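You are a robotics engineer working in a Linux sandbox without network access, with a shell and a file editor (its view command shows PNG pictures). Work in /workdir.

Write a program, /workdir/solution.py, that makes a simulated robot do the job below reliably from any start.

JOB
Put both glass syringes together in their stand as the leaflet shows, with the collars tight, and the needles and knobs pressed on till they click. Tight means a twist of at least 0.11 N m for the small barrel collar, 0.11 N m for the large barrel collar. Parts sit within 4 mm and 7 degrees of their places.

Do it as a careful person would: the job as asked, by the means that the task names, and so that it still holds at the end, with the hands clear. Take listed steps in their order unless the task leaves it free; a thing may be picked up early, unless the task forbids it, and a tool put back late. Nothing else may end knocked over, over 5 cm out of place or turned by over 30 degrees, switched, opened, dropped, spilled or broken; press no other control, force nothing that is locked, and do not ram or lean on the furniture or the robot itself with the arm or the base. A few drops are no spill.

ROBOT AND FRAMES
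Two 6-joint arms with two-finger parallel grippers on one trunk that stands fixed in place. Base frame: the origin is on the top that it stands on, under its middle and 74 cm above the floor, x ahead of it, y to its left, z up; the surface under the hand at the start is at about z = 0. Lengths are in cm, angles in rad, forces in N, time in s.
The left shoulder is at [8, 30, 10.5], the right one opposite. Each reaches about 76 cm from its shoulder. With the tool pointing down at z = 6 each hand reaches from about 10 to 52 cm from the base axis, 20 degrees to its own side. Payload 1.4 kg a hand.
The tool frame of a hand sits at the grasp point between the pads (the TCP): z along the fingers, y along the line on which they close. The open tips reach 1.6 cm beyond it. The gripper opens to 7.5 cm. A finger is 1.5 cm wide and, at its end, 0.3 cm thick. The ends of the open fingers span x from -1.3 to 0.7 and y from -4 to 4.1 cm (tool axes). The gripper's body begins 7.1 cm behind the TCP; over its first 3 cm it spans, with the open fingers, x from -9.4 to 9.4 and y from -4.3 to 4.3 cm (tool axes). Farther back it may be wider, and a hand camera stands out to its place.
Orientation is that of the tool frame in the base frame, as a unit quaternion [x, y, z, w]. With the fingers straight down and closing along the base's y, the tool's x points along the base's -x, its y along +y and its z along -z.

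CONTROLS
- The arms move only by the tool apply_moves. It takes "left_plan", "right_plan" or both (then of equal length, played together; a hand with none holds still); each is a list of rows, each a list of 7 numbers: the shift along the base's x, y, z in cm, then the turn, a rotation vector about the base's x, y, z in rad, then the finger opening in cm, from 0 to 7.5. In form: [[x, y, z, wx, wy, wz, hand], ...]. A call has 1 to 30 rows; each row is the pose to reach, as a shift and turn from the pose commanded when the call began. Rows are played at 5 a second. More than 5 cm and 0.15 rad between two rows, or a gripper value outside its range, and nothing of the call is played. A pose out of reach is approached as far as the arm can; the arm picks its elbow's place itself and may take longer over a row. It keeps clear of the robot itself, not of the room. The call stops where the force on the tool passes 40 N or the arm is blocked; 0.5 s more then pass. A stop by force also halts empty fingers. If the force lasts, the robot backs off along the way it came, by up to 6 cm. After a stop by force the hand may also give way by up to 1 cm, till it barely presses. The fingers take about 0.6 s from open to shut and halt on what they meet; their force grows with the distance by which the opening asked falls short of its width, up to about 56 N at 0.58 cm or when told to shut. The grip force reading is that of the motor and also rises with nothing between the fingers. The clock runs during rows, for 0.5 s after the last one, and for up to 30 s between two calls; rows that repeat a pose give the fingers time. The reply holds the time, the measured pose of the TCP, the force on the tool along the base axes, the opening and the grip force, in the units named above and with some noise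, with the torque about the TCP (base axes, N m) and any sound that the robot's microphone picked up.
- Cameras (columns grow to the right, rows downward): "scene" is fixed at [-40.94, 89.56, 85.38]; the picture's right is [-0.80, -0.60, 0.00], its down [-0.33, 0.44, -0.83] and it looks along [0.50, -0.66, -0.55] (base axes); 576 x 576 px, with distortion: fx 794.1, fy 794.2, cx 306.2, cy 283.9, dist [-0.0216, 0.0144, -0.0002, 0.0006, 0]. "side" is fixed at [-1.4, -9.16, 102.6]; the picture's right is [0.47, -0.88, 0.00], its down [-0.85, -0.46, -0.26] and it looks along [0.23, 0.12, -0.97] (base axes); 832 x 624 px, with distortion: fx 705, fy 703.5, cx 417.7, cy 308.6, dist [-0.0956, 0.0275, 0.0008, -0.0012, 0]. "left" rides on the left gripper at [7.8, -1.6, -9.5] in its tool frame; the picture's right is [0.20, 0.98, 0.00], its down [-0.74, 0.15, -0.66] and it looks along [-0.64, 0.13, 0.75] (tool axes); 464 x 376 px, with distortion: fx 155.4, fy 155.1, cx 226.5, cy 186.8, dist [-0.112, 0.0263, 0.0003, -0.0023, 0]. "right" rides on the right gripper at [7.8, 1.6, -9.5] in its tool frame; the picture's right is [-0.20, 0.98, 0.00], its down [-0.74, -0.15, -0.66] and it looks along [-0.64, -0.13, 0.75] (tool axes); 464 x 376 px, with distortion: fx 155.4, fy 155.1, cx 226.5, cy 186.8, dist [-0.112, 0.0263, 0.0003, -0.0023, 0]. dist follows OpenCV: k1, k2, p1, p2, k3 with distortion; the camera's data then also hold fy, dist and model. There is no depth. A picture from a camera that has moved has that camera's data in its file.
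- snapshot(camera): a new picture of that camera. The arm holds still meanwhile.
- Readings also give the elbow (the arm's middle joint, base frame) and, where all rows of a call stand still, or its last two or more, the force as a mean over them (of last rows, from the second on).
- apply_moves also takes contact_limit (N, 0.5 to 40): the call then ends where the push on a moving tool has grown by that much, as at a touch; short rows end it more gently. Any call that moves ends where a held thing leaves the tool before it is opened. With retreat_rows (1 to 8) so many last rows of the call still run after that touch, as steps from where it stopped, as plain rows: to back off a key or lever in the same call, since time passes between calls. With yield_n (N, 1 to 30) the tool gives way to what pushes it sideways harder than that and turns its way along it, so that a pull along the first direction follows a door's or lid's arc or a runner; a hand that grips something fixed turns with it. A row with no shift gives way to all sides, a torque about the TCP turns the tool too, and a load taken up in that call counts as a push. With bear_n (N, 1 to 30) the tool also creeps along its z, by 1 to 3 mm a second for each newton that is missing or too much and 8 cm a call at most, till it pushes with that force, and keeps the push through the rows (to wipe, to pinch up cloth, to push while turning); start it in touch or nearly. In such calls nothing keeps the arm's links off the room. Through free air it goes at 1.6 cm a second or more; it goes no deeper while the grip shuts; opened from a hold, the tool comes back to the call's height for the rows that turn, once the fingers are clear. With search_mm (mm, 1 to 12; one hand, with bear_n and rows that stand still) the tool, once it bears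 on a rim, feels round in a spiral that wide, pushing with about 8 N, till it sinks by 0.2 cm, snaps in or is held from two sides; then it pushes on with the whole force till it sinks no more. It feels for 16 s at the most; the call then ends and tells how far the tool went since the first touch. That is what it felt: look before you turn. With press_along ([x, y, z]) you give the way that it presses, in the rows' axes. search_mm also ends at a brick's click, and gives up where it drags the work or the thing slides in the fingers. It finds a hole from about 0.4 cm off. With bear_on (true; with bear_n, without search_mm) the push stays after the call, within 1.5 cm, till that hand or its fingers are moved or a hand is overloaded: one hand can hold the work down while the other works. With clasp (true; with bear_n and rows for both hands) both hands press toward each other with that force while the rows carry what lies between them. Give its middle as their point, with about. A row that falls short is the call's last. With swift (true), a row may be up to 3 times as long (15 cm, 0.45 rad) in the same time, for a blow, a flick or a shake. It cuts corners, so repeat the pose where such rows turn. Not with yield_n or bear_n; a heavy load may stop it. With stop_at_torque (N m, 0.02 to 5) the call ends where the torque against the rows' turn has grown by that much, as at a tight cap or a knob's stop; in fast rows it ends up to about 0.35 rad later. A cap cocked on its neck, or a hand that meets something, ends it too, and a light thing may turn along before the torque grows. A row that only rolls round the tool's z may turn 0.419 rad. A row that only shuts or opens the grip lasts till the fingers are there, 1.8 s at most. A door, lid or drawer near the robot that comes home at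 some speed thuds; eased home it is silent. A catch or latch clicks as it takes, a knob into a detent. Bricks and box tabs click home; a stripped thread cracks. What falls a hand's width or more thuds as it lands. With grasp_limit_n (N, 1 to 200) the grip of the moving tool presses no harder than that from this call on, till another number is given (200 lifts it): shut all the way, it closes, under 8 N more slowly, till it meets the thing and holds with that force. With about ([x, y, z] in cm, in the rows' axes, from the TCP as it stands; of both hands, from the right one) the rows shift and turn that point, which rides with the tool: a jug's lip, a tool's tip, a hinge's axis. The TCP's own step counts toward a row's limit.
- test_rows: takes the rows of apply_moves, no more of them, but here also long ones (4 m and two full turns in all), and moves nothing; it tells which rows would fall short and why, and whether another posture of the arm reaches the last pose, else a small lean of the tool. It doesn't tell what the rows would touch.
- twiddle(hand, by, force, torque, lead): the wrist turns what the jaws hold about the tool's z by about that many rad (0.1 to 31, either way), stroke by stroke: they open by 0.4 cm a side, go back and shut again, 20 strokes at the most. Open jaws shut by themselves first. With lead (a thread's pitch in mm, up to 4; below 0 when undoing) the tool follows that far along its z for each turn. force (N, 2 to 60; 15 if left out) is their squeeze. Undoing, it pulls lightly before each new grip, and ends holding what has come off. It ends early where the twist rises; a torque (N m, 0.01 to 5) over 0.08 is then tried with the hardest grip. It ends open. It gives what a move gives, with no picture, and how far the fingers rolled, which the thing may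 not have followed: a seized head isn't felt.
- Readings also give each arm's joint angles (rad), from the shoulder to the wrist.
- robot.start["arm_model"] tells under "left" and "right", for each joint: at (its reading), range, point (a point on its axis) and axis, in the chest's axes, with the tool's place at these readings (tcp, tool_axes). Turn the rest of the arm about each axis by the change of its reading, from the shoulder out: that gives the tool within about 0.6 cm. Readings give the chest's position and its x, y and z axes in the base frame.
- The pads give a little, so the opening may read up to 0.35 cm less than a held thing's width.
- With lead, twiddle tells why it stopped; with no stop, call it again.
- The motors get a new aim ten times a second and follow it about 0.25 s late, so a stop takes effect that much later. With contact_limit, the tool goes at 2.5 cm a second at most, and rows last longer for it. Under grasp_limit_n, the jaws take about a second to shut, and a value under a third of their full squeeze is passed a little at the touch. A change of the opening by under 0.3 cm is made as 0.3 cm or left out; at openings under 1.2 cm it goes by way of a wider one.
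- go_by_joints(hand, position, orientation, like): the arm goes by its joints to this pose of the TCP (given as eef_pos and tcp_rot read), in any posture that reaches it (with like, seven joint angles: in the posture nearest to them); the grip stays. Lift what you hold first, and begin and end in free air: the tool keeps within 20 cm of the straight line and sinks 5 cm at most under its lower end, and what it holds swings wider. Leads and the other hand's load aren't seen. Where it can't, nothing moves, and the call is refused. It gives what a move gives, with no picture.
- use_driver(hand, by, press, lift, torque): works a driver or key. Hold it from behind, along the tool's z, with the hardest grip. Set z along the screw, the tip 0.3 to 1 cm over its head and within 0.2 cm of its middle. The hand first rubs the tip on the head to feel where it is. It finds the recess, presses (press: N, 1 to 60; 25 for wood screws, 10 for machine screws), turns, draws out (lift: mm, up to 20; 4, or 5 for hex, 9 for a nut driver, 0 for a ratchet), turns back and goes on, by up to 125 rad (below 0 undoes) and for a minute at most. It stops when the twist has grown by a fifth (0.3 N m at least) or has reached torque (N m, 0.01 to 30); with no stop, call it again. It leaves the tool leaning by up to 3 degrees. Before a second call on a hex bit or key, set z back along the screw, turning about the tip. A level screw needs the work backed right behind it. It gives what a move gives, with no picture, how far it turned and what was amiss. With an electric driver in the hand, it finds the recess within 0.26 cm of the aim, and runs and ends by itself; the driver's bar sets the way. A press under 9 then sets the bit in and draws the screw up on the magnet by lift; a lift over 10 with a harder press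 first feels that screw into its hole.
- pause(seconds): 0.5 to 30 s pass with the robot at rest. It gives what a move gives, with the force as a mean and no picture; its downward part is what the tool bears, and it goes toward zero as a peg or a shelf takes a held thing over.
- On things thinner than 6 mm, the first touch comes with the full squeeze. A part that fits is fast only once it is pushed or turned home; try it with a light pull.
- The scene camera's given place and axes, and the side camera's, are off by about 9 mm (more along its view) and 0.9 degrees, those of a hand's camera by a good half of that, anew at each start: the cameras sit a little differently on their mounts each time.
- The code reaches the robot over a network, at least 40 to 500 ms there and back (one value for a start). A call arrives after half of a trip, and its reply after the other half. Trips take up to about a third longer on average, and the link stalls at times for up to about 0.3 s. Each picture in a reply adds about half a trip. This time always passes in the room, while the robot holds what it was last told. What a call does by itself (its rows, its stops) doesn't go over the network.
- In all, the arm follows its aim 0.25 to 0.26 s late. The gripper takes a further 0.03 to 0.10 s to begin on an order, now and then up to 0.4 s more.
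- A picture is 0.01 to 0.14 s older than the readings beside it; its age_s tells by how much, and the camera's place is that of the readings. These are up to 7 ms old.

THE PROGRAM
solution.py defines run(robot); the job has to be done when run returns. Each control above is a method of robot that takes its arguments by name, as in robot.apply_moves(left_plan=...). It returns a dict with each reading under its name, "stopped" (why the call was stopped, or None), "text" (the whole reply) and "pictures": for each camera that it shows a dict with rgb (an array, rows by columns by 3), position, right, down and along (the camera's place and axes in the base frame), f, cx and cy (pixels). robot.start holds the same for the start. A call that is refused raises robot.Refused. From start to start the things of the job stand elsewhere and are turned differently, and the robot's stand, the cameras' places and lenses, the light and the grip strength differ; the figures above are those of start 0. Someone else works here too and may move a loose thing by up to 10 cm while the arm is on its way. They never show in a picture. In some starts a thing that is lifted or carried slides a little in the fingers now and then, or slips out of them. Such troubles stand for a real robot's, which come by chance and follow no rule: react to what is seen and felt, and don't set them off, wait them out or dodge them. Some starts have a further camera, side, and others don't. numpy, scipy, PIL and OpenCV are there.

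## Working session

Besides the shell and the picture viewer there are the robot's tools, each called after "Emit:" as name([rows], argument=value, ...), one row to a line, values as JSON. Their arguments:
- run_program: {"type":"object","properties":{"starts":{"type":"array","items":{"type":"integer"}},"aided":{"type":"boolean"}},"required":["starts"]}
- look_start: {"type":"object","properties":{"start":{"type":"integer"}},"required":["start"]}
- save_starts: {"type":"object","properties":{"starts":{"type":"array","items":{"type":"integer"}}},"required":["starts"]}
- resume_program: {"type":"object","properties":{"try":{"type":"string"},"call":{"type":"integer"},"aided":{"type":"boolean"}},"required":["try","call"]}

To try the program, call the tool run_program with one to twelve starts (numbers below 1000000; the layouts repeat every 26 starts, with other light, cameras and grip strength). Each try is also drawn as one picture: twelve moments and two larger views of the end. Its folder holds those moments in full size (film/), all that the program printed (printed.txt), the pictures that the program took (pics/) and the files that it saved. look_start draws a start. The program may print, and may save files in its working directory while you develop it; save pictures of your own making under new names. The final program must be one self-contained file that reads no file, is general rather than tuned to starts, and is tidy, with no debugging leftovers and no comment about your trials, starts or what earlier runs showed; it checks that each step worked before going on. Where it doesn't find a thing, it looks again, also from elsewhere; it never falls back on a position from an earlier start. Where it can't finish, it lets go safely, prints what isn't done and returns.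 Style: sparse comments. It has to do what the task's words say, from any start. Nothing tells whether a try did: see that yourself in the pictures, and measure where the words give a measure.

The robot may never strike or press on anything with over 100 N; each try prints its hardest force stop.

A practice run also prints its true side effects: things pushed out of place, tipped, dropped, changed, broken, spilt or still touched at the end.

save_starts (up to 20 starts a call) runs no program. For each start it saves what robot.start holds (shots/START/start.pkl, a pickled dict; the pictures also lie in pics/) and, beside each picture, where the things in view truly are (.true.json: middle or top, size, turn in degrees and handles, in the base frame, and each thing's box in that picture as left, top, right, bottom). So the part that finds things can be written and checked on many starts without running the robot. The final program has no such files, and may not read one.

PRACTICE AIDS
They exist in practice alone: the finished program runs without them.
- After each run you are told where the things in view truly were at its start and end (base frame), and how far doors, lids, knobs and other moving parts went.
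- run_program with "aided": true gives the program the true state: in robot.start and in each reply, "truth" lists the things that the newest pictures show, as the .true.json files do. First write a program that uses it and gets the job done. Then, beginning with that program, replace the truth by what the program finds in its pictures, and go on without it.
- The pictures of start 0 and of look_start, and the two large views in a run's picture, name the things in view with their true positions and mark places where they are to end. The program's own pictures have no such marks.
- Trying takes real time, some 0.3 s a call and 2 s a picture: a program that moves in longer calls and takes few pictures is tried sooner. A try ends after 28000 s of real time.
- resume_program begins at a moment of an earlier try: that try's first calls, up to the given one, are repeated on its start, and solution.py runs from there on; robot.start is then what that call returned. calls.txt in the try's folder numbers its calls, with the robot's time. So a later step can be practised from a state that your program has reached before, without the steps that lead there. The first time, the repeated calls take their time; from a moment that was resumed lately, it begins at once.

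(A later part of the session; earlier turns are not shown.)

```bash
cd /workdir && ls -la src dev && wc -l src/*.py && cat build.sh && cat src/a_kin.py src/b_space.py
```

```text
dev:
total 204
drwxr-xr-x  3 agent agent 4096 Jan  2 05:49 .
drwxr-xr-x 10 agent agent 4096 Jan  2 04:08 ..
drwxr-xr-x  2 agent agent 4096 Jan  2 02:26 __pycache__
-rw-r--r--  1 agent agent 1481 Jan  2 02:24 arm.py
-rw-r--r--  1 agent agent 5311 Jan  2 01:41 base.py
-rw-r--r--  1 agent agent 1573 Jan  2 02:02 cal1.py
-rw-r--r--  1 agent agent 1826 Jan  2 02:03 cal2.py
-rw-r--r--  1 agent agent 4343 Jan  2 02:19 cal3.py
-rw-r--r--  1 agent agent  960 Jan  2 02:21 cal4.py
-rw-r--r--  1 agent agent 2610 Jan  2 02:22 cal5.py
-rw-r--r--  1 agent agent 1461 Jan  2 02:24 cal6.py
-rw-r--r--  1 agent agent 1562 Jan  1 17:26 cam.py
-rw-r--r--  1 agent agent 3125 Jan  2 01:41 coll.py
-rw-r--r--  1 agent agent 4120 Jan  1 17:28 edge.py
-rw-r--r--  1 agent agent 1363 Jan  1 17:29 feas1.py
-rw-r--r--  1 agent agent 1901 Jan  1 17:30 feas2.py
-rw-r--r--  1 agent agent 3339 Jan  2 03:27 feas3.py
-rw-r--r--  1 agent agent 3045 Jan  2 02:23 fing1.py
-rw-r--r--  1 agent agent 3605 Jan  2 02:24 fing2.py
-rw-r--r--  1 agent agent 2965 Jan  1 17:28 fit1.py
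-rw-r--r--  1 agent agent 2025 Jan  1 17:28 fit2.py
-rw-r--r--  1 agent agent 4445 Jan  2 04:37 hook.py
-rw-r--r--  1 agent agent  571 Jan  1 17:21 kin.py
-rw-r--r--  1 agent agent  924 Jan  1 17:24 lg.py
-rw-r--r--  1 agent agent 1021 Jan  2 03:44 lib.py
-rw-r--r--  1 agent agent 1614 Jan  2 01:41 mock.py
-rw-r--r--  1 agent agent  690 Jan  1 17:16 mont.py
-rw-r--r--  1 agent agent  983 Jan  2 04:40 mut1.py
-rw-r--r--  1 agent agent 1762 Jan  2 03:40 nbv.py
-rw-r--r--  1 agent agent 1092 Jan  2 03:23 sc1.py
-rw-r--r--  1 agent agent 1288 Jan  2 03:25 sc2.py
-rw-r--r--  1 agent agent 1609 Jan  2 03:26 sc3.py
-rw-r--r--  1 agent agent 1224 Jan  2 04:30 sc4.py
-rw-r--r--  1 agent agent 2000 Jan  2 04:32 sc5.py
-rw-r--r--  1 agent agent 1492 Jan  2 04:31 sc6.py
-rw-r--r--  1 agent agent 2387 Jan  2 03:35 sift1.py
-rw-r--r--  1 agent agent 1495 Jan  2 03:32 survey1.py
-rw-r--r--  1 agent agent 1328 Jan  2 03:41 survey2.py
-rw-r--r--  1 agent agent  410 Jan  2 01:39 t1.py
-rw-r--r--  1 agent agent 1240 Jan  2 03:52 t2.py
-rw-r--r--  1 agent agent  793 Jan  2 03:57 t3.py
-rw-r--r--  1 agent agent 1111 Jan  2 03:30 tab.py
-rw-r--r--  1 agent agent  337 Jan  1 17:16 truth.py
-rw-r--r--  1 agent agent  882 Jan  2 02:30 vw.py
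-rw-r--r--  1 agent agent 1409 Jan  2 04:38 x_mut.py
-rw-r--r--  1 agent agent  315 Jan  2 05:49 x_pl.py
-rw-r--r--  1 agent agent 2077 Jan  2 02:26 xp.py

src:
total 120
drwxr-xr-x  2 agent agent  4096 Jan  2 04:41 .
drwxr-xr-x 10 agent agent  4096 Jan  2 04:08 ..
-rw-r--r--  1 agent agent  3628 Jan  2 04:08 a_kin.py
-rw-r--r--  1 agent agent  4305 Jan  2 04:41 b_space.py
-rw-r--r--  1 agent agent 11329 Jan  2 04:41 c_arm.py
-rw-r--r--  1 agent agent 10437 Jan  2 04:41 d_things.py
-rw-r--r--  1 agent agent  7080 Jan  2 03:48 e_view.py
-rw-r--r--  1 agent agent  5126 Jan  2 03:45 e_wfit.py
-rw-r--r--  1 agent agent  7096 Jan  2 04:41 e_xmap.py
-rw-r--r--  1 agent agent  7024 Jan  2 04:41 f_rig.py
-rw-r--r--  1 agent agent  9471 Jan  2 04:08 g_eyes.py
-rw-r--r--  1 agent agent 15798 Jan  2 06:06 h_hands.py
-rw-r--r--  1 agent agent  7459 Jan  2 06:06 h_screw.py
-rw-r--r--  1 agent agent  4928 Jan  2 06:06 i_job.py
  120 src/a_kin.py
   92 src/b_space.py
  266 src/c_arm.py
  228 src/d_things.py
  128 src/e_view.py
  100 src/e_wfit.py
  145 src/e_xmap.py
  141 src/f_rig.py
  194 src/g_eyes.py
  323 src/h_hands.py
  133 src/h_screw.py
  116 src/i_job.py
 1986 total
#!/bin/bash
# build.sh            -> final ; build.sh "{cfg}" -> with development hooks
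cd /workdir
if [ -z "$1" ]; then cat src/*.py > solution.py; else
python3 - "$1" <<'P'
import sys,glob
open('solution.py','w').write(''.join(open(f).read() for f in sorted(glob.glob('src/*.py')))+open('dev/hook.py').read().replace('__CFG__',sys.argv[1]))
P
fi
python3 -m py_compile solution.py && wc -l solution.py
"""Assembles two glass syringes in their stand with two arms and their hand cameras (cm, rad, N)."""
import collections
import copy
import functools
import itertools
import math

import cv2
import numpy as np
from scipy.linalg import block_diag
from scipy.sparse.csgraph import dijkstra
from scipy.spatial.transform import Rotation

DEG = math.pi / 180
UP = np.array([0.0, 0.0, 1.0])
SIDE = {'left': 1, 'right': -1}
OTHER = {'left': 'right', 'right': 'left'}


class Trouble(Exception):
    """A step did not work; it may be tried again."""


def note(*words):
    pass


# ---------------------------------------------------------------- geometry

def vec(*x):
    return np.array(x, float)


def norm(v):
    return np.linalg.norm(v, axis=-1)


def unit(v):
    return v / (norm(v)[..., None] + 1e-12)


def wrap(a):
    return (a + math.pi) % (2 * math.pi) - math.pi


def exp_rot(w):
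    return cv2.Rodrigues(np.asarray(w, float))[0]


def log_rot(R):
    return Rotation.from_matrix(R).as_rotvec()


def rot(axis, angle):
    """Rotation about a base axis; angle may be an array."""
    c, s = np.cos(angle), np.sin(angle)
    i, j = (axis + 1) % 3, (axis + 2) % 3
    R = np.zeros(np.shape(angle) + (3, 3))
    R[..., axis, axis] = 1
    R[..., i, i] = R[..., j, j] = c
    R[..., j, i], R[..., i, j] = s, -s
    return R


DOWN = np.diag([-1.0, 1.0, -1.0])


def aim(heading, tilt):
    """Tool axes with the fingers tilted from straight down toward a heading, closing level."""
    return rot(2, heading) @ rot(1, -np.asarray(tilt)) @ DOWN


# ---------------------------------------------------------------- arm kinematics

UPPER_ARM, FOREARM, WRIST_LINK, ELBOW_BEND = 26.403, 25.224, 7.398, 0.2402
TOOL = vec(4.4, 0, 16.631)
JOINT_LOW = {'left': vec(-3.019, -1.536, .035, -1.536, -1.536, -2.059),
             'right': vec(-2.583, -1.536, .035, -1.536, -1.536, -2.059)}
JOINT_HIGH = {'left': vec(2.583, 2.059, 3.054, 1.536, 1.536, 2.059),
              'right': vec(3.019, 2.059, 3.054, 1.536, 1.536, 2.059)}


def pivot(hand):
    return vec(6, 30 * SIDE[hand], 10.5)


def bearing(hand, p):
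    return np.arctan2(p[..., 1] - pivot(hand)[1], p[..., 0] - pivot(hand)[0])


def chain(hand, q):
    """Shoulder, elbow, forearm end, wrist centre, TCP, tool axes and wrist-link axes."""
    turn = rot(2, q[..., 0])
    shoulder = pivot(hand) + 2 * turn[..., 0]
    elbow = shoulder + UPPER_ARM * (turn @ rot(1, q[..., 1]))[..., 2]
    fore = elbow + FOREARM * (turn @ rot(1, q[..., 1] + q[..., 2] - ELBOW_BEND))[..., 2]
    link = turn @ rot(1, q[..., 1] + q[..., 2] + q[..., 3] - math.pi)
    wrist = fore - WRIST_LINK * link[..., 2]
    R = link @ rot(0, q[..., 4]) @ rot(2, q[..., 5]) @ DOWN
    return shoulder, elbow, fore, wrist, wrist + R @ TOOL, R, link


def forward(hand, q):
    return chain(hand, q)[4:6]


def inverse(hand, p, R):
    """Elbow-up joint angles, NaN where out of reach."""
    w = p - R @ TOOL - pivot(hand)
    turn = np.arctan2(w[..., 1], w[..., 0])
    M = rot(2, -turn) @ R @ DOWN
    pitch = np.arctan2(M[..., 0, 2], M[..., 2, 2])
    r = np.hypot(w[..., 0], w[..., 1]) - 2 + WRIST_LINK * np.sin(pitch)
    z = w[..., 2] + WRIST_LINK * np.cos(pitch)
    k = (r * r + z * z - UPPER_ARM ** 2 - FOREARM ** 2) / (2 * UPPER_ARM * FOREARM)
    bend = np.arccos(np.where(abs(k) < 1, k, np.nan))
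    lift = np.arctan2(r, z) - np.arctan2(FOREARM * np.sin(bend), UPPER_ARM + FOREARM * k)
    elbow = bend + ELBOW_BEND
    return np.stack([turn, lift, elbow, pitch + math.pi - lift - elbow,
                     np.arcsin(np.clip(-M[..., 1, 2], -1, 1)), np.arctan2(M[..., 1, 0], M[..., 1, 1])], -1)


# ---------------------------------------------------------------- the robot's body as spheres

def finger_spheres():
    profile = [(1.4, -.4, .4, .35), (.9, -.75, .6, .4), (.3, -1.15, .6, .5), (-.5, -1.65, .55, .7), (-1.5, -2.3, .45, 1.0),
               (-2.6, -3.1, .3, 1.4), (-3.8, -4.6, .2, 1.9), (-5.2, -8.3, .3, 2.3), (-6.6, -8.3, .6, 2.3)]
    return np.array([(x, t / 2, z, t / 2) for z, far, near, t in profile
                     for x in np.linspace(far, near, 2 + int((near - far) / max(.7, t)))])


FINGER = finger_spheres()
PALM = np.array([(x, y, -8.4, 1.3) for x in np.linspace(-8.1, 0, 5) for y in np.linspace(-3.6, 3.6, 4)]
                + [(-4.4, 0, z, 3.0) for z in (-11, -13.5, -16)])
CAMERA = np.array([(8.5, -1.75, -10.3, 1.9)] + [(x, -.135 * (x + 4.4), -11.3, .7) for x in (0, 2, 4, 6)])
TIPS = np.r_[FINGER[:, 2] > -2, FINGER[:, 2] > -2]
N_HAND = 2 * len(FINGER) + len(PALM) + len(CAMERA)
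N_ARM = 17


def body(hand, q, opening, load=np.zeros((0, 4))):
    """Spheres [x, y, z, r] of a load given in tool axes, the hand and the arm, in this order."""
    shoulder, elbow, fore, wrist, p, R, link = chain(hand, q)
    finger = FINGER + [0, opening / 2, 0, 0]
    local = np.vstack([load, finger, finger * [1, -1, 1, 1], PALM, CAMERA * [1, SIDE[hand], 1, 1]])
    root = elbow - 6 * (rot(2, q[..., 0]) @ rot(1, q[..., 1] + q[..., 2]))[..., 0]
    x = link[..., 0]
    arm = [(wrist + 5.5 * x, 3.3), (wrist + 7.5 * x, 3.3), (fore, 3.9), ((fore + wrist) / 2 + 3.5 * x, 2.6), (elbow, 4.8)]
    arm += [(root + (fore - root) * t, 4.4 if t < .2 else 3.2) for t in np.linspace(.1, .85, 6)]
    arm += [(shoulder + (elbow - shoulder) * t, 3.6) for t in np.linspace(.1, .85, 6)]
    centres = np.concatenate([local[:, :3] @ np.swapaxes(R, -1, -2) + p[..., None, :],
                              np.stack([c for c, _ in arm], -2)], -2)
    radii = np.broadcast_to(np.r_[local[:, 3], [r for _, r in arm]], centres.shape[:-1])
    return np.concatenate([centres, radii[..., None]], -1)


def segment_gap(S, a, b):
    d = (b - a)[..., None, :]
    v = S[..., :3] - a[..., None, :]
    t = np.clip((v * d).sum(-1) / (d * d).sum(-1), 0, 1)
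    return norm(v - t[..., None] * d) - S[..., 3]


def own_gap(hand, q):
    """Room before the robot would refuse the posture: it keeps the wide-open hand off its own body."""
    shoulder, elbow = chain(hand, q)[:2]
    S = body(hand, q, 7.5)
    H = S[..., :N_HAND, :]
    return np.minimum.reduce([
        segment_gap(H, shoulder, elbow).min(-1) - 3.3,
        (norm(H[..., :3] - shoulder[..., None, :]) - H[..., 3]).min(-1) - 4.5,
        (solid_gaps(H[..., :3], ROBOT_FEET).min(-1) - H[..., 3]).min(-1),
        segment_gap(S, vec(0, 0, 8), vec(-22, 0, 60)).min(-1) - 2.7])


def mutual_gap(S, T):
    """Least distance between each set of spheres in S and the one set T."""
    a, b = S.astype(np.float32), T.astype(np.float32)
    d = (a[..., :3] ** 2).sum(-1)[..., None] + (b[:, :3] ** 2).sum(-1) - 2 * a[..., :3] @ b[:, :3].T
    return ((np.sqrt(np.maximum(d, 0)) - b[:, 3]).min(-1) - a[..., 3]).min(-1)


# ---------------------------------------------------------------- upright solids

def box(x, y, z0, z1, hx, hy, yaw=0.0):
    return [x, y, z0, z1, hx, hy, 0.0, yaw]


def cylinder(x, y, z0, z1, r):
    return [x, y, z0, z1, 0.0, 0.0, r, 0.0]


ROBOT_FEET = np.array([cylinder(0, 0, -1, 10, 4.4)] + [solid for y in (-30, 30) for solid in
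                                                       (box(6.4, y, -1, 5, 3.6, 10.9), cylinder(6, y, -1, 11, 4))])


def placed(solids, pose):
    S = np.array(solids, float)
    S[:, :2] = S[:, :2] @ rot(2, pose[2])[:2, :2].T + pose[:2]
    S[:, 7] += pose[2]
    return S


def solid_gaps(P, solids):
    """Signed distances [..., solid] of points from the solids."""
    P, S = P.astype(np.float32), solids.astype(np.float32)
    dx, dy = P[..., :1] - S[:, 0], P[..., 1:2] - S[:, 1]
    c, s = np.cos(S[:, 7]), np.sin(S[:, 7])
    u, v = abs(dx * c + dy * s) - S[:, 4], abs(dy * c - dx * s) - S[:, 5]
    a = np.sqrt(np.maximum(u, 0) ** 2 + np.maximum(v, 0) ** 2) + np.minimum(np.maximum(u, v), 0) - S[:, 6]
    b = abs(P[..., 2:3] - (S[:, 2] + S[:, 3]) / 2) - (S[:, 3] - S[:, 2]) / 2
    return np.sqrt(np.maximum(a, 0) ** 2 + np.maximum(b, 0) ** 2) + np.minimum(np.maximum(a, b), 0)
```

```bash
cd /workdir && cat src/c_arm.py src/d_things.py
```

```text
# ---------------------------------------------------------------- what is believed, and the arms

class Belief:
    """Joint Gaussian over the arms' errors and the places of the things."""

    def __init__(self):
        self.x, self.P = np.zeros(0), np.zeros((0, 0))

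    def add(self, mean, spread):
        where = slice(len(self.x), len(self.x) + len(mean))
        self.x, self.P = np.r_[self.x, mean], np.pad(self.P, (0, len(mean)))
        self.reset(where, mean, spread)
        return where

    def reset(self, where, mean, spread):
        self.x[where] = mean
        self.P[where, :] = self.P[:, where] = 0
        self.loosen(where, spread)

    def loosen(self, where, spread):
        spread = np.asarray(spread, float)
        self.P[where, where] += np.diag(spread ** 2) if spread.ndim == 1 else spread @ spread.T

    def fade(self, where, keep, spread):
        self.x[where] *= keep
        self.P[where, :] *= keep
        self.P[:, where] *= keep
        self.loosen(where, spread * math.sqrt(1 - keep ** 2))

    def save(self):
        return self.x.copy(), self.P.copy()

    def restore(self, saved):
        self.x, self.P = saved[0].copy(), saved[1].copy()


# Joint offsets (6), foot shift (3) and tilt (2), flex per N m (4), first joint's play, camera shift (3) and turn (3).
ERROR_MEAN = np.r_[np.zeros(11), vec(.05, .05, .27, .65, -.11) * DEG, np.zeros(6)]
ERROR_SPREAD = np.r_[vec(.8, .7, .7, 2.5, 2, 2.5) * DEG, .9, .5, .5, vec(.4, 1.2, .02, .05, .08, .25, .03) * DEG,
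                     .7, .7, .7, vec(.5, .5, .5) * DEG]
JITTER = np.full(6, .06 * DEG)
JOINT_STIFFNESS = vec(80, 80, 80, 14, 12, 12)
NO_LOAD = np.zeros((0, 4))


def joint_lines(hand, q):
    """Axis and a point of each joint, [..., 6, 3]."""
    shoulder, elbow, fore, wrist, _, R, link = chain(hand, q)
    side = link[..., 1]
    return (np.stack([0 * side + UP, side, side, side, link[..., 0], -R[..., 2]], -2),
            np.stack([0 * side + pivot(hand), shoulder, elbow, fore, wrist, wrist], -2))


def joint_torques(hand, q, point, force):
    axes, origins = joint_lines(hand, q)
    return (np.cross(point[..., None, :] - origins, force) * axes).sum(-1) / 100


def weight_torques(hand, q):
    """Of joints 2 to 5."""
    shoulder, elbow, fore, wrist, _, R, _ = chain(hand, q)
    axes, origins = joint_lines(hand, q)
    masses = vec(1.2, 1.0, .45, 1.0) * .0981
    centres = np.stack([(shoulder + elbow) / 2, (elbow + fore) / 2, (fore + wrist) / 2, wrist + R @ vec(.3, 0, 6.2)], -2)
    beyond = np.triu(np.ones((4, 4))) * masses
    lever = beyond @ centres - beyond.sum(1)[:, None] * origins[..., 1:5, :]
    return (np.cross(lever, -UP) * axes[..., 1:5, :]).sum(-1)


class Arm:
    """Motor angles are what the robot reads; link angles are where the arm truly is."""

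    def __init__(self, hand, belief, start):
        self.hand, self.belief = hand, belief
        self.where, self.jitter = belief.add(ERROR_MEAN, ERROR_SPREAD), belief.add(np.zeros(6), JITTER)
        self.motors, self.play = None, 0.0
        self.opening, self.load, self.held = 7.5, NO_LOAD, None
        self.push, self.strain, self.shunned = np.zeros(6), np.zeros(4), []
        self.read(start)
        picture = start['pictures'][hand]
        p, R = forward(hand, self.motors)
        self.lens_place, self.lens_axes = (picture['position'] - p) @ R, R.T @ picture_axes(picture)

    def read(self, reply):
        j, s = reply[self.hand + '_joint angles'], SIDE[self.hand]
        rough = vec(-s * j[0], j[1], j[3], j[4], s * (j[5] - math.pi / 2), s * j[6])
        fine = inverse(self.hand, vec(*reply[self.hand + '_eef_pos']), forward(self.hand, rough)[1])
        q = fine if np.all(abs(fine - rough) < .02) else rough
        if self.motors is not None:
            self.play = self.play_at(q[0])
            self.belief.fade(self.jitter, math.exp(-math.sqrt(norm(q - self.motors))), JITTER)
        self.motors = q
        self.width = reply[self.hand + '_opening']
        self.force = vec(*reply[self.hand + '_ft_force'])
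        self.torque = vec(*reply[self.hand + '_wrist_torque'])

    def play_at(self, turn):
        return float(np.clip(self.play + (turn - self.motors[0]) / (.11 * DEG), -1, 1))

    @property
    def error(self):
        return self.belief.x[self.where]

    def footing(self):
        T, foot = exp_rot(np.r_[self.error[9:11], 0]), pivot(self.hand) * [1, 1, 0]
        return T, foot - T @ foot + self.error[6:9]

    def slack(self, links, play):
        """Link angles less motor angles."""
        d = np.zeros(np.shape(links)) + self.error[:6] + self.belief.x[self.jitter]
        d[..., 0] += self.error[15] * play
        d[..., 1:5] += self.error[11:15] * (weight_torques(self.hand, links) + self.strain)
        return d

    def to_links(self, motors, play):
        return motors + self.slack(motors + self.error[:6], play)

    def to_motors(self, links, play=0.0):
        return links - self.slack(links, play)

    @property
    def links(self):
        return self.to_links(self.motors, self.play)

    def pose(self, links=None):
        T, t = self.footing()
        p, R = forward(self.hand, self.links if links is None else links)
        return p @ T.T + t, T @ R

    def reach(self, p, R):
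        T, t = self.footing()
        return inverse(self.hand, (p - t) @ T, T.T @ R)

    def aimed(self, p, R):
        """The pose that would be read with the TCP truly at p, R."""
        links = self.reach(p, R)
        if self.leeway(links) < -.03:
            raise Trouble('a pose is out of the %s hand\'s reach' % self.hand)
        return forward(self.hand, self.to_motors(links, self.play_at(self.to_motors(links)[0])))

    def give(self, links, point, force):
        """How far the joints must be asked beyond where they are to press down on the point."""
        return joint_torques(self.hand, links, point, -force * UP) / JOINT_STIFFNESS

    def dislike(self, links):
        """Cost of a posture: a wrist turned far, a joint near its end, or one like a posture that failed."""
        cost = .35 * abs(links[..., 4]) + .25 * abs(links[..., 5]) + 6 * np.maximum(.2 - self.leeway(links), 0)
        for failed in self.shunned:
            cost = cost + 2 * np.exp(-(norm(links - failed) / .4) ** 2)
        return np.nan_to_num(cost, nan=99)

    def leeway(self, links):
        """Angle left to the nearest joint limit."""
        q = self.to_motors(links)
        return np.nan_to_num(np.minimum(q - JOINT_LOW[self.hand], JOINT_HIGH[self.hand] - q).min(-1), nan=-9)

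    def spheres(self, links=None, opening=None, load=None):
        S = body(self.hand, self.links if links is None else links, self.opening if opening is None else opening,
                 self.load if load is None else load)
        T, t = self.footing()
        S[..., :3] = S[..., :3] @ T.T + t
        return S

    def motors_of(self, picture):
        R = picture_axes(picture) @ self.lens_axes.T
        q = inverse(self.hand, picture['position'] - R @ self.lens_place, R)
        return q if np.all(abs(q - self.motors) < .05) else self.motors

    def lens(self, links):
        """True place and axes of the hand's camera."""
        p, R = self.pose(links)
        return p + R @ (self.lens_place + self.error[16:19]), R @ exp_rot(self.error[19:22]) @ self.lens_axes

    def frame(self):
        return self.pose()

    def jacobian(self, point, links=None, play=None, lens=False):
        """Shift of a point riding on the tool or on its camera, and its turn, for each term of the belief."""
        links, play = (self.links, self.play) if links is None else (links, play)
        axes, origins = joint_lines(self.hand, links)
        full = np.zeros((6, len(self.belief.x)))
        J = full[:, self.where]
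        J[:, :6] = full[:, self.jitter] = np.c_[np.cross(axes, point - origins), axes].T
        J[:3, 6:9] = np.eye(3)
        J[:3, 9:11], J[3:5, 9:11] = np.cross(np.eye(3)[:2], point - pivot(self.hand) * [1, 1, 0]).T, np.eye(2)
        J[:, 11:15] = J[:, 1:5] * weight_torques(self.hand, links)
        J[:, 15] = J[:, 0] * play
        if lens:
            J[:, 16:] = about(np.kron(np.eye(2), self.pose(links)[1]), point - self.lens(links)[0])
        return full


def about(J, lever):
    """The same shifts and turns, told of a point that lies lever away."""
    return np.vstack([J[:3] + np.cross(J[3:].T, lever).T, J[3:]])


def picture_axes(picture):
    u, _, v = np.linalg.svd(np.array([picture['right'], picture['down'], picture['along']], float).T)
    return u @ v


# ---------------------------------------------------------------- free space and paths

JOINT_COST = vec(36, 34, 30, 24, 20, 14)


class Space:
    """Room for one arm among named solids. Fingertips and load may touch the soft ones."""

    def __init__(self, arm, solids, other=None, soft=()):
        self.arm, self.other, self.soft = arm, other, soft
        self.solids = np.vstack(list(solids.values()))
        self.is_soft = np.concatenate([[name in soft] * len(s) for name, s in solids.items()]).astype(bool)

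    def gap(self, links, opening=None, load=None, leeway=.03):
        arm = self.arm
        load = arm.load if load is None else load
        out = np.full(links.shape[:-1], -9.0)
        ok = arm.leeway(links) > leeway
        if not ok.any():
            return out
        S = arm.spheres(links[ok], opening, load)
        tips = np.r_[np.ones(len(load), bool), TIPS, np.zeros(N_HAND + N_ARM - len(TIPS), bool)]
        G = solid_gaps(S[..., :3], self.solids)
        G[:, tips[:, None] & self.is_soft] = 99
        gap = np.minimum((G.min(-1) - S[..., 3]).min(-1), 2 * own_gap(arm.hand, arm.to_motors(links[ok])) - 1.4)
        if self.other is not None:
            gap = np.minimum(gap, mutual_gap(S, self.other) - 1)
        out[ok] = gap
        return out

    def route(self, start, goal, vias, room):
        """Shortest chain of straight joint moves, or None. Less room is accepted near tight ends."""
        ends = np.array([start, goal])
        tight, tips = self.gap(ends, leeway=-.2), self.arm.pose(ends)[0]

        def clear(a, b):
            links = a + np.linspace(0, 1, 2 + int(abs((b - a) * JOINT_COST).max() / 1.2))[:, None] * (b - a)
            away = norm(self.arm.pose(links)[0][:, None] - tips)
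            need = np.minimum((tight + .2 * np.maximum(away - 1.5, 0)).min(-1) - .3, room)
            return np.all(self.gap(links, leeway=min(.02, self.arm.leeway(start) - .01)) > need)

        if clear(start, goal):
            return [start, goal]
        nodes = np.vstack([ends, vias[self.gap(vias) > np.minimum(room, tight.min() + .5)]])
        cost = norm((nodes[:, None] - nodes) * JOINT_COST) + 4
        cost[0, 1] = cost[1, 0] = 0
        checked = set()
        for _ in range(700):
            before = dijkstra(cost, indices=1, return_predecessors=True)[1]
            if before[0] < 0:
                break
            way = [0]
            while way[-1] != 1:
                way.append(before[way[-1]])
            for a, b in zip(way, way[1:]):
                if (a, b) not in checked and not clear(nodes[a], nodes[b]):
                    cost[a, b] = cost[b, a] = 0
                    break
                checked.add((a, b))
            else:
                return [nodes[i] for i in way]
        return None


# ---------------------------------------------------------------- the things of the job

SIZES = ('small', 'large')
SLOT = {'small': -5.0, 'large': 5.0}
BARREL_RADIUS = {'small': 1.0, 'large': 1.2}
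BARREL_LENGTH = {'small': 7.4, 'large': 8.6}
PLUNGER_LENGTH = {'small': 9.2, 'large': 10.4}
SLEEVE_TOP, BARREL_SEAT, PLUNGER_SEAT, NOZZLE, NEEDLE_LENGTH = 11.8, 8.6, 1.3, 1.0, 6.3
COLLAR_HEIGHT, KNOB_HEIGHT = 1.3, 1.6


def rod(z0, z1, r):
    return cylinder(0, 0, z0, z1, r)


def ring(x, z, r):
    return cylinder(x, 0, z, z, r)


def shapes():
    """Opaque solids of each thing, and those that only show as edges."""
    R, H = BARREL_RADIUS, BARREL_LENGTH
    out = {
        'leaflet': ([box(0, z * .29, z, z + 4, 21, 9.65 - z * .29) for z in range(0, 26, 4)], []),
        'stand': ([box(0, 0, 0, 1.3, 11, 5), box(0, 0, 9, 9.6, 10.5, 2.23)] + [cylinder(x, 0, 1.3, 9, .56) for x in (-9.2, 9.2)]
                  + [cylinder(SLOT[s], 0, 9.6, SLEEVE_TOP, 1.9) for s in SIZES], [ring(SLOT[s], SLEEVE_TOP, R[s] + .03) for s in SIZES]),
        'barrel block': ([box(0, 0, 0, 3.4, 8, 2.5)], [ring(SLOT[s], 3.4, R[s] + .1) for s in SIZES]),
        'plunger block': ([box(0, 0, 0, 1.6, 8, 2.5)], [ring(SLOT[s], 1.6, R[s] - .15) for s in SIZES]),
        'needle block': ([box(0, 0, 0, 4.4, 6, 2.5)], [])}
    for s in SIZES:
        out[s + ' barrel'] = ([rod(H[s] - 1.3, H[s], R[s]), rod(0, NOZZLE, .22)],
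                              [rod(NOZZLE, H[s] - 1.3, R[s]), ring(0, H[s], R[s] - .2)])
        out[s + ' plunger'] = ([rod(0, 1.2, R[s] - .25), rod(1.2, PLUNGER_LENGTH[s], .25)], [])
        out[s + ' needle'] = ([rod(5.5, NEEDLE_LENGTH, .4)], [rod(0, 5.5, .3), ring(0, NEEDLE_LENGTH, .2)])
        out[s + ' collar'] = ([rod(0, COLLAR_HEIGHT, R[s] + .4)], [ring(0, COLLAR_HEIGHT, .35)])
        out[s + ' knob'] = ([rod(.7, KNOB_HEIGHT, 1.2), rod(0, .7, .5)], [])
    return out


BOX_EDGES = np.array([(a, b) for a, b in itertools.combinations(itertools.product((-1, 1), repeat=3), 2)
                      if np.sum(np.not_equal(a, b)) == 1], float)


def outline(solids, eye, step):
    """Points and tangents along the edges and silhouettes of solids that lie square to their frame."""
    P, T = [], []

    def line(a, b):
        n = int(norm(b - a) / step + .3)
        P.append(a + (np.arange(n)[:, None] + 1) / (n + 1) * (b - a))
        T.append(np.tile(unit(b - a), (n, 1)))

    for x, y, z0, z1, hx, hy, r, _ in solids:
        if r == 0:
            for a, b in BOX_EDGES * [hx, hy, (z1 - z0) / 2] + [x, y, (z0 + z1) / 2]:
                line(a, b)
            continue
        d = eye[:2] - [x, y]
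        toward, half = math.atan2(d[1], d[0]), math.acos(min(1, r / norm(d)))
        for a in (toward - half, toward + half):
            foot = vec(x + r * math.cos(a), y + r * math.sin(a), 0)
            line(foot + z0 * UP, foot + z1 * UP)
        axes = rot(2, np.linspace(0, 2 * math.pi, max(6, int(7 * r / step)), endpoint=False) + toward)
        for z in {z0, z1}:
            P.append(r * axes[..., 0] + [x, y, z])
            T.append(axes[..., 1])
    return np.vstack(P), np.vstack(T)


def hidden(P, eye, solids, skin=.04):
    """Whether solids that lie square to their frame stand between the points and the eye."""
    d = np.where(abs(eye - P) < 1e-9, 1e-9, eye - P)
    out = np.zeros(len(P), bool)
    for x, y, z0, z1, hx, hy, r, _ in solids:
        o, half = P - [x, y, (z0 + z1) / 2], vec(hx + r, hy + r, (z1 - z0) / 2) - skin
        a, b = (-half - o) / d, (half - o) / d
        enter, leave = np.maximum(np.minimum(a, b).max(1), 0), np.minimum(np.maximum(a, b).min(1), 1)
        if r:
            dd, od = (d[:, :2] ** 2).sum(1), (o * d)[:, :2].sum(1)
            root = np.sqrt(np.maximum(od * od - dd * ((o[:, :2] ** 2).sum(1) - (r - skin) ** 2), 0))
            enter, leave = np.maximum(enter, (-od - root) / dd), np.minimum(leave, (-od + root) / dd)
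        out |= leave > enter
    return out


def spread_of(side, up, lean, yaw=0.0):
    return vec(side, side, up, lean * DEG, lean * DEG, yaw * DEG)


class Thing:
    """A body whose pose is believed in the frame of its parent: the table (None), a thing or an arm."""

    def __init__(self, name, opaque, clear, belief):
        self.name, self.kind, self.size = name, name.split()[-1], name.split()[0]
        self.opaque, self.solids = np.array(opaque, float), np.array(opaque + clear, float)
        self.height = self.solids[:, 3].max()
        self.belief, self.where = belief, belief.add(np.zeros(6), np.zeros(6))
        self.parent, self.turn, self.found, self.ever_found = None, np.eye(3), False, False

    def base(self):
        return self.parent.frame() if self.parent else (np.zeros(3), np.eye(3))

    def frame(self):
        (p, R), x = self.base(), self.belief.x[self.where]
        return p + R @ x[:3], R @ exp_rot(x[3:]) @ self.turn

    def point(self, z, x=0.0):
        p, R = self.frame()
        return p + R @ vec(x, 0, z)

    @property
    def yaw(self):
        R = self.frame()[1]
        return math.atan2(R[1, 0], R[0, 0])

    @property
    def root(self):
        """The thing on the table, or the arm, that carries it."""
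        return self.parent.root if isinstance(self.parent, Thing) else self.parent or self

    @property
    def known(self):
        return self.found and (not isinstance(self.parent, Thing) or self.parent.known)

    def jacobian(self, point):
        J = self.parent.jacobian(point) if self.parent else np.zeros((6, len(self.belief.x)))
        J[:, self.where] += about(np.kron(np.eye(2), self.base()[1]), point - self.frame()[0])
        return J

    def put(self, parent, p, R, spread, pivot_z=0.0):
        """Believes it at the world pose p, R, carried by parent."""
        self.parent, self.found = parent, True
        origin, axes = self.base()
        self.turn = axes.T @ R
        self.belief.reset(self.where, np.r_[(p - origin) @ axes, 0, 0, 0], np.zeros(6))
        self.loosen(spread, pivot_z)

    def seat(self, parent, z, x, spread, pivot_z=0.0):
        self.put(parent, parent.point(z, x), parent.frame()[1], spread, pivot_z)

    def shift(self, up):
        self.belief.x[self.where][:3] += up * self.turn[:, 2]

    def loosen(self, spread, pivot_z=0.0):
        """Adds doubt, told in its own axes about the point pivot_z up its axis."""
        self.belief.loosen(self.where, np.kron(np.eye(2), self.turn) @ about(np.diag(spread), -pivot_z * UP))

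    def upright(self):
        """Its solids in the world, with any lean left out."""
        S = self.solids[self.solids[:, 3] > self.solids[:, 2]]
        return placed(S + self.point(0)[2] * vec(0, 0, 1, 1, 0, 0, 0, 0), np.r_[self.point(self.height / 2)[:2], self.yaw])

    def spheres(self):
        """Of a round part, in the world."""
        return np.array([(*self.point(z), r) for _, _, z0, z1, _, _, r, _ in self.solids if z1 > z0
                         for z in np.linspace(z0 + min(r, (z1 - z0) / 2), z1 - min(r, (z1 - z0) / 2), 1 + int((z1 - z0) / 1.1))])


class Scene:
    def __init__(self, belief, wall):
        self.belief, self.wall, self.back, self.left = belief, wall, 66.0, 60.0
        self.things = {name: Thing(name, *shape, belief) for name, shape in shapes().items()}

    def __getitem__(self, name):
        return self.things[name]

    def known(self):
        return [thing for thing in self.things.values() if thing.known]

    def family(self, thing):
        """The thing and all that it carries."""
        return [thing] + [t for child in self.things.values() if child.parent is thing for t in self.family(child)]

    def solids(self, without=()):
        out = {'table': [box(30, 0, -20, 0, 200, 200)],
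               'walls': [box(0, self.wall - 50, 0, 200, 200, 50), box(self.back + 50, 0, 0, 200, 50, 200)]}
        if not self['leaflet'].found:
            out['unseen leaflet'] = [box(103, 0, 0, 200, 50, 200), box(95, 0, 0, 16, 50, 200)]
        if not all(self[name].found for name in ('stand', 'barrel block', 'plunger block')):
            out['unseen things'] = [box(43, 0, 0, 12, 23, 80), box(12, 0, 0, 12, 12, 19)]
        out.update({t.name: t.upright() for t in self.known() if isinstance(t.root, Thing)})
        return {name: np.array(solids, float) for name, solids in out.items() if name not in without}

    def hides(self, P, eye):
        out = np.zeros(len(P), bool)
        for thing in self.known():
            p, R = thing.frame()
            if thing.kind != 'leaflet':
                out |= hidden((P - p) @ R, (eye - p) @ R, thing.opaque)
        return out

    def edges(self, view, things):
        """For each thing, its edge points and tangents in the world that the view should show."""
        found = []
        for thing in things:
            p, R = thing.frame()
            P, T = outline(thing.solids, (view.eye - p) @ R, .02 * norm(view.eye - thing.point(thing.height / 2)))
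            P, T = P @ R.T + p, T @ R.T
            keep = view.sees(P)[0] & (norm(np.cross(T, unit(P - view.eye))) > .25)
            found.append((P[keep], T[keep]))
        P = np.vstack([P for P, _ in found])
        parts = np.split(~self.hides(P, view.eye), np.cumsum([len(P) for P, _ in found])[:-1])
        return [(P[keep], T[keep]) for (P, T), keep in zip(found, parts)]

    def fit(self, view, things):
        origins = [thing.point(thing.height / 2) for thing in things]

        def sample():
            view.place()
            parts = [view.edges(P, T, origin) for (P, T), origin in zip(self.edges(view, things), origins)]
            uv, normals = (np.vstack([part[k] for part in parts]) for k in (0, 1))
            return block_diag(*[part[2] for part in parts]), lambda reach: view.peaks(uv, normals, reach)

        view.place()
        K = np.vstack([thing.jacobian(origin) - view.jacobian(origin) for thing, origin in zip(things, origins)])
        noise = np.concatenate([np.repeat([.0015 * norm(origin - view.eye), .001], 3) for origin in origins])
        fit_edges(self.belief, K, noise, sample)
        view.place()

    def support(self, view, things):
        """For each thing, how surely the picture shows each of its edge points."""
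        out = []
        for P, T in self.edges(view, things):
            uv, normals, _ = view.edges(P, T, view.eye)
            out.append(assign(*view.peaks(uv, normals, 3), np.zeros(len(P)), .7)[1] if len(P) else np.zeros(0))
        return out
```

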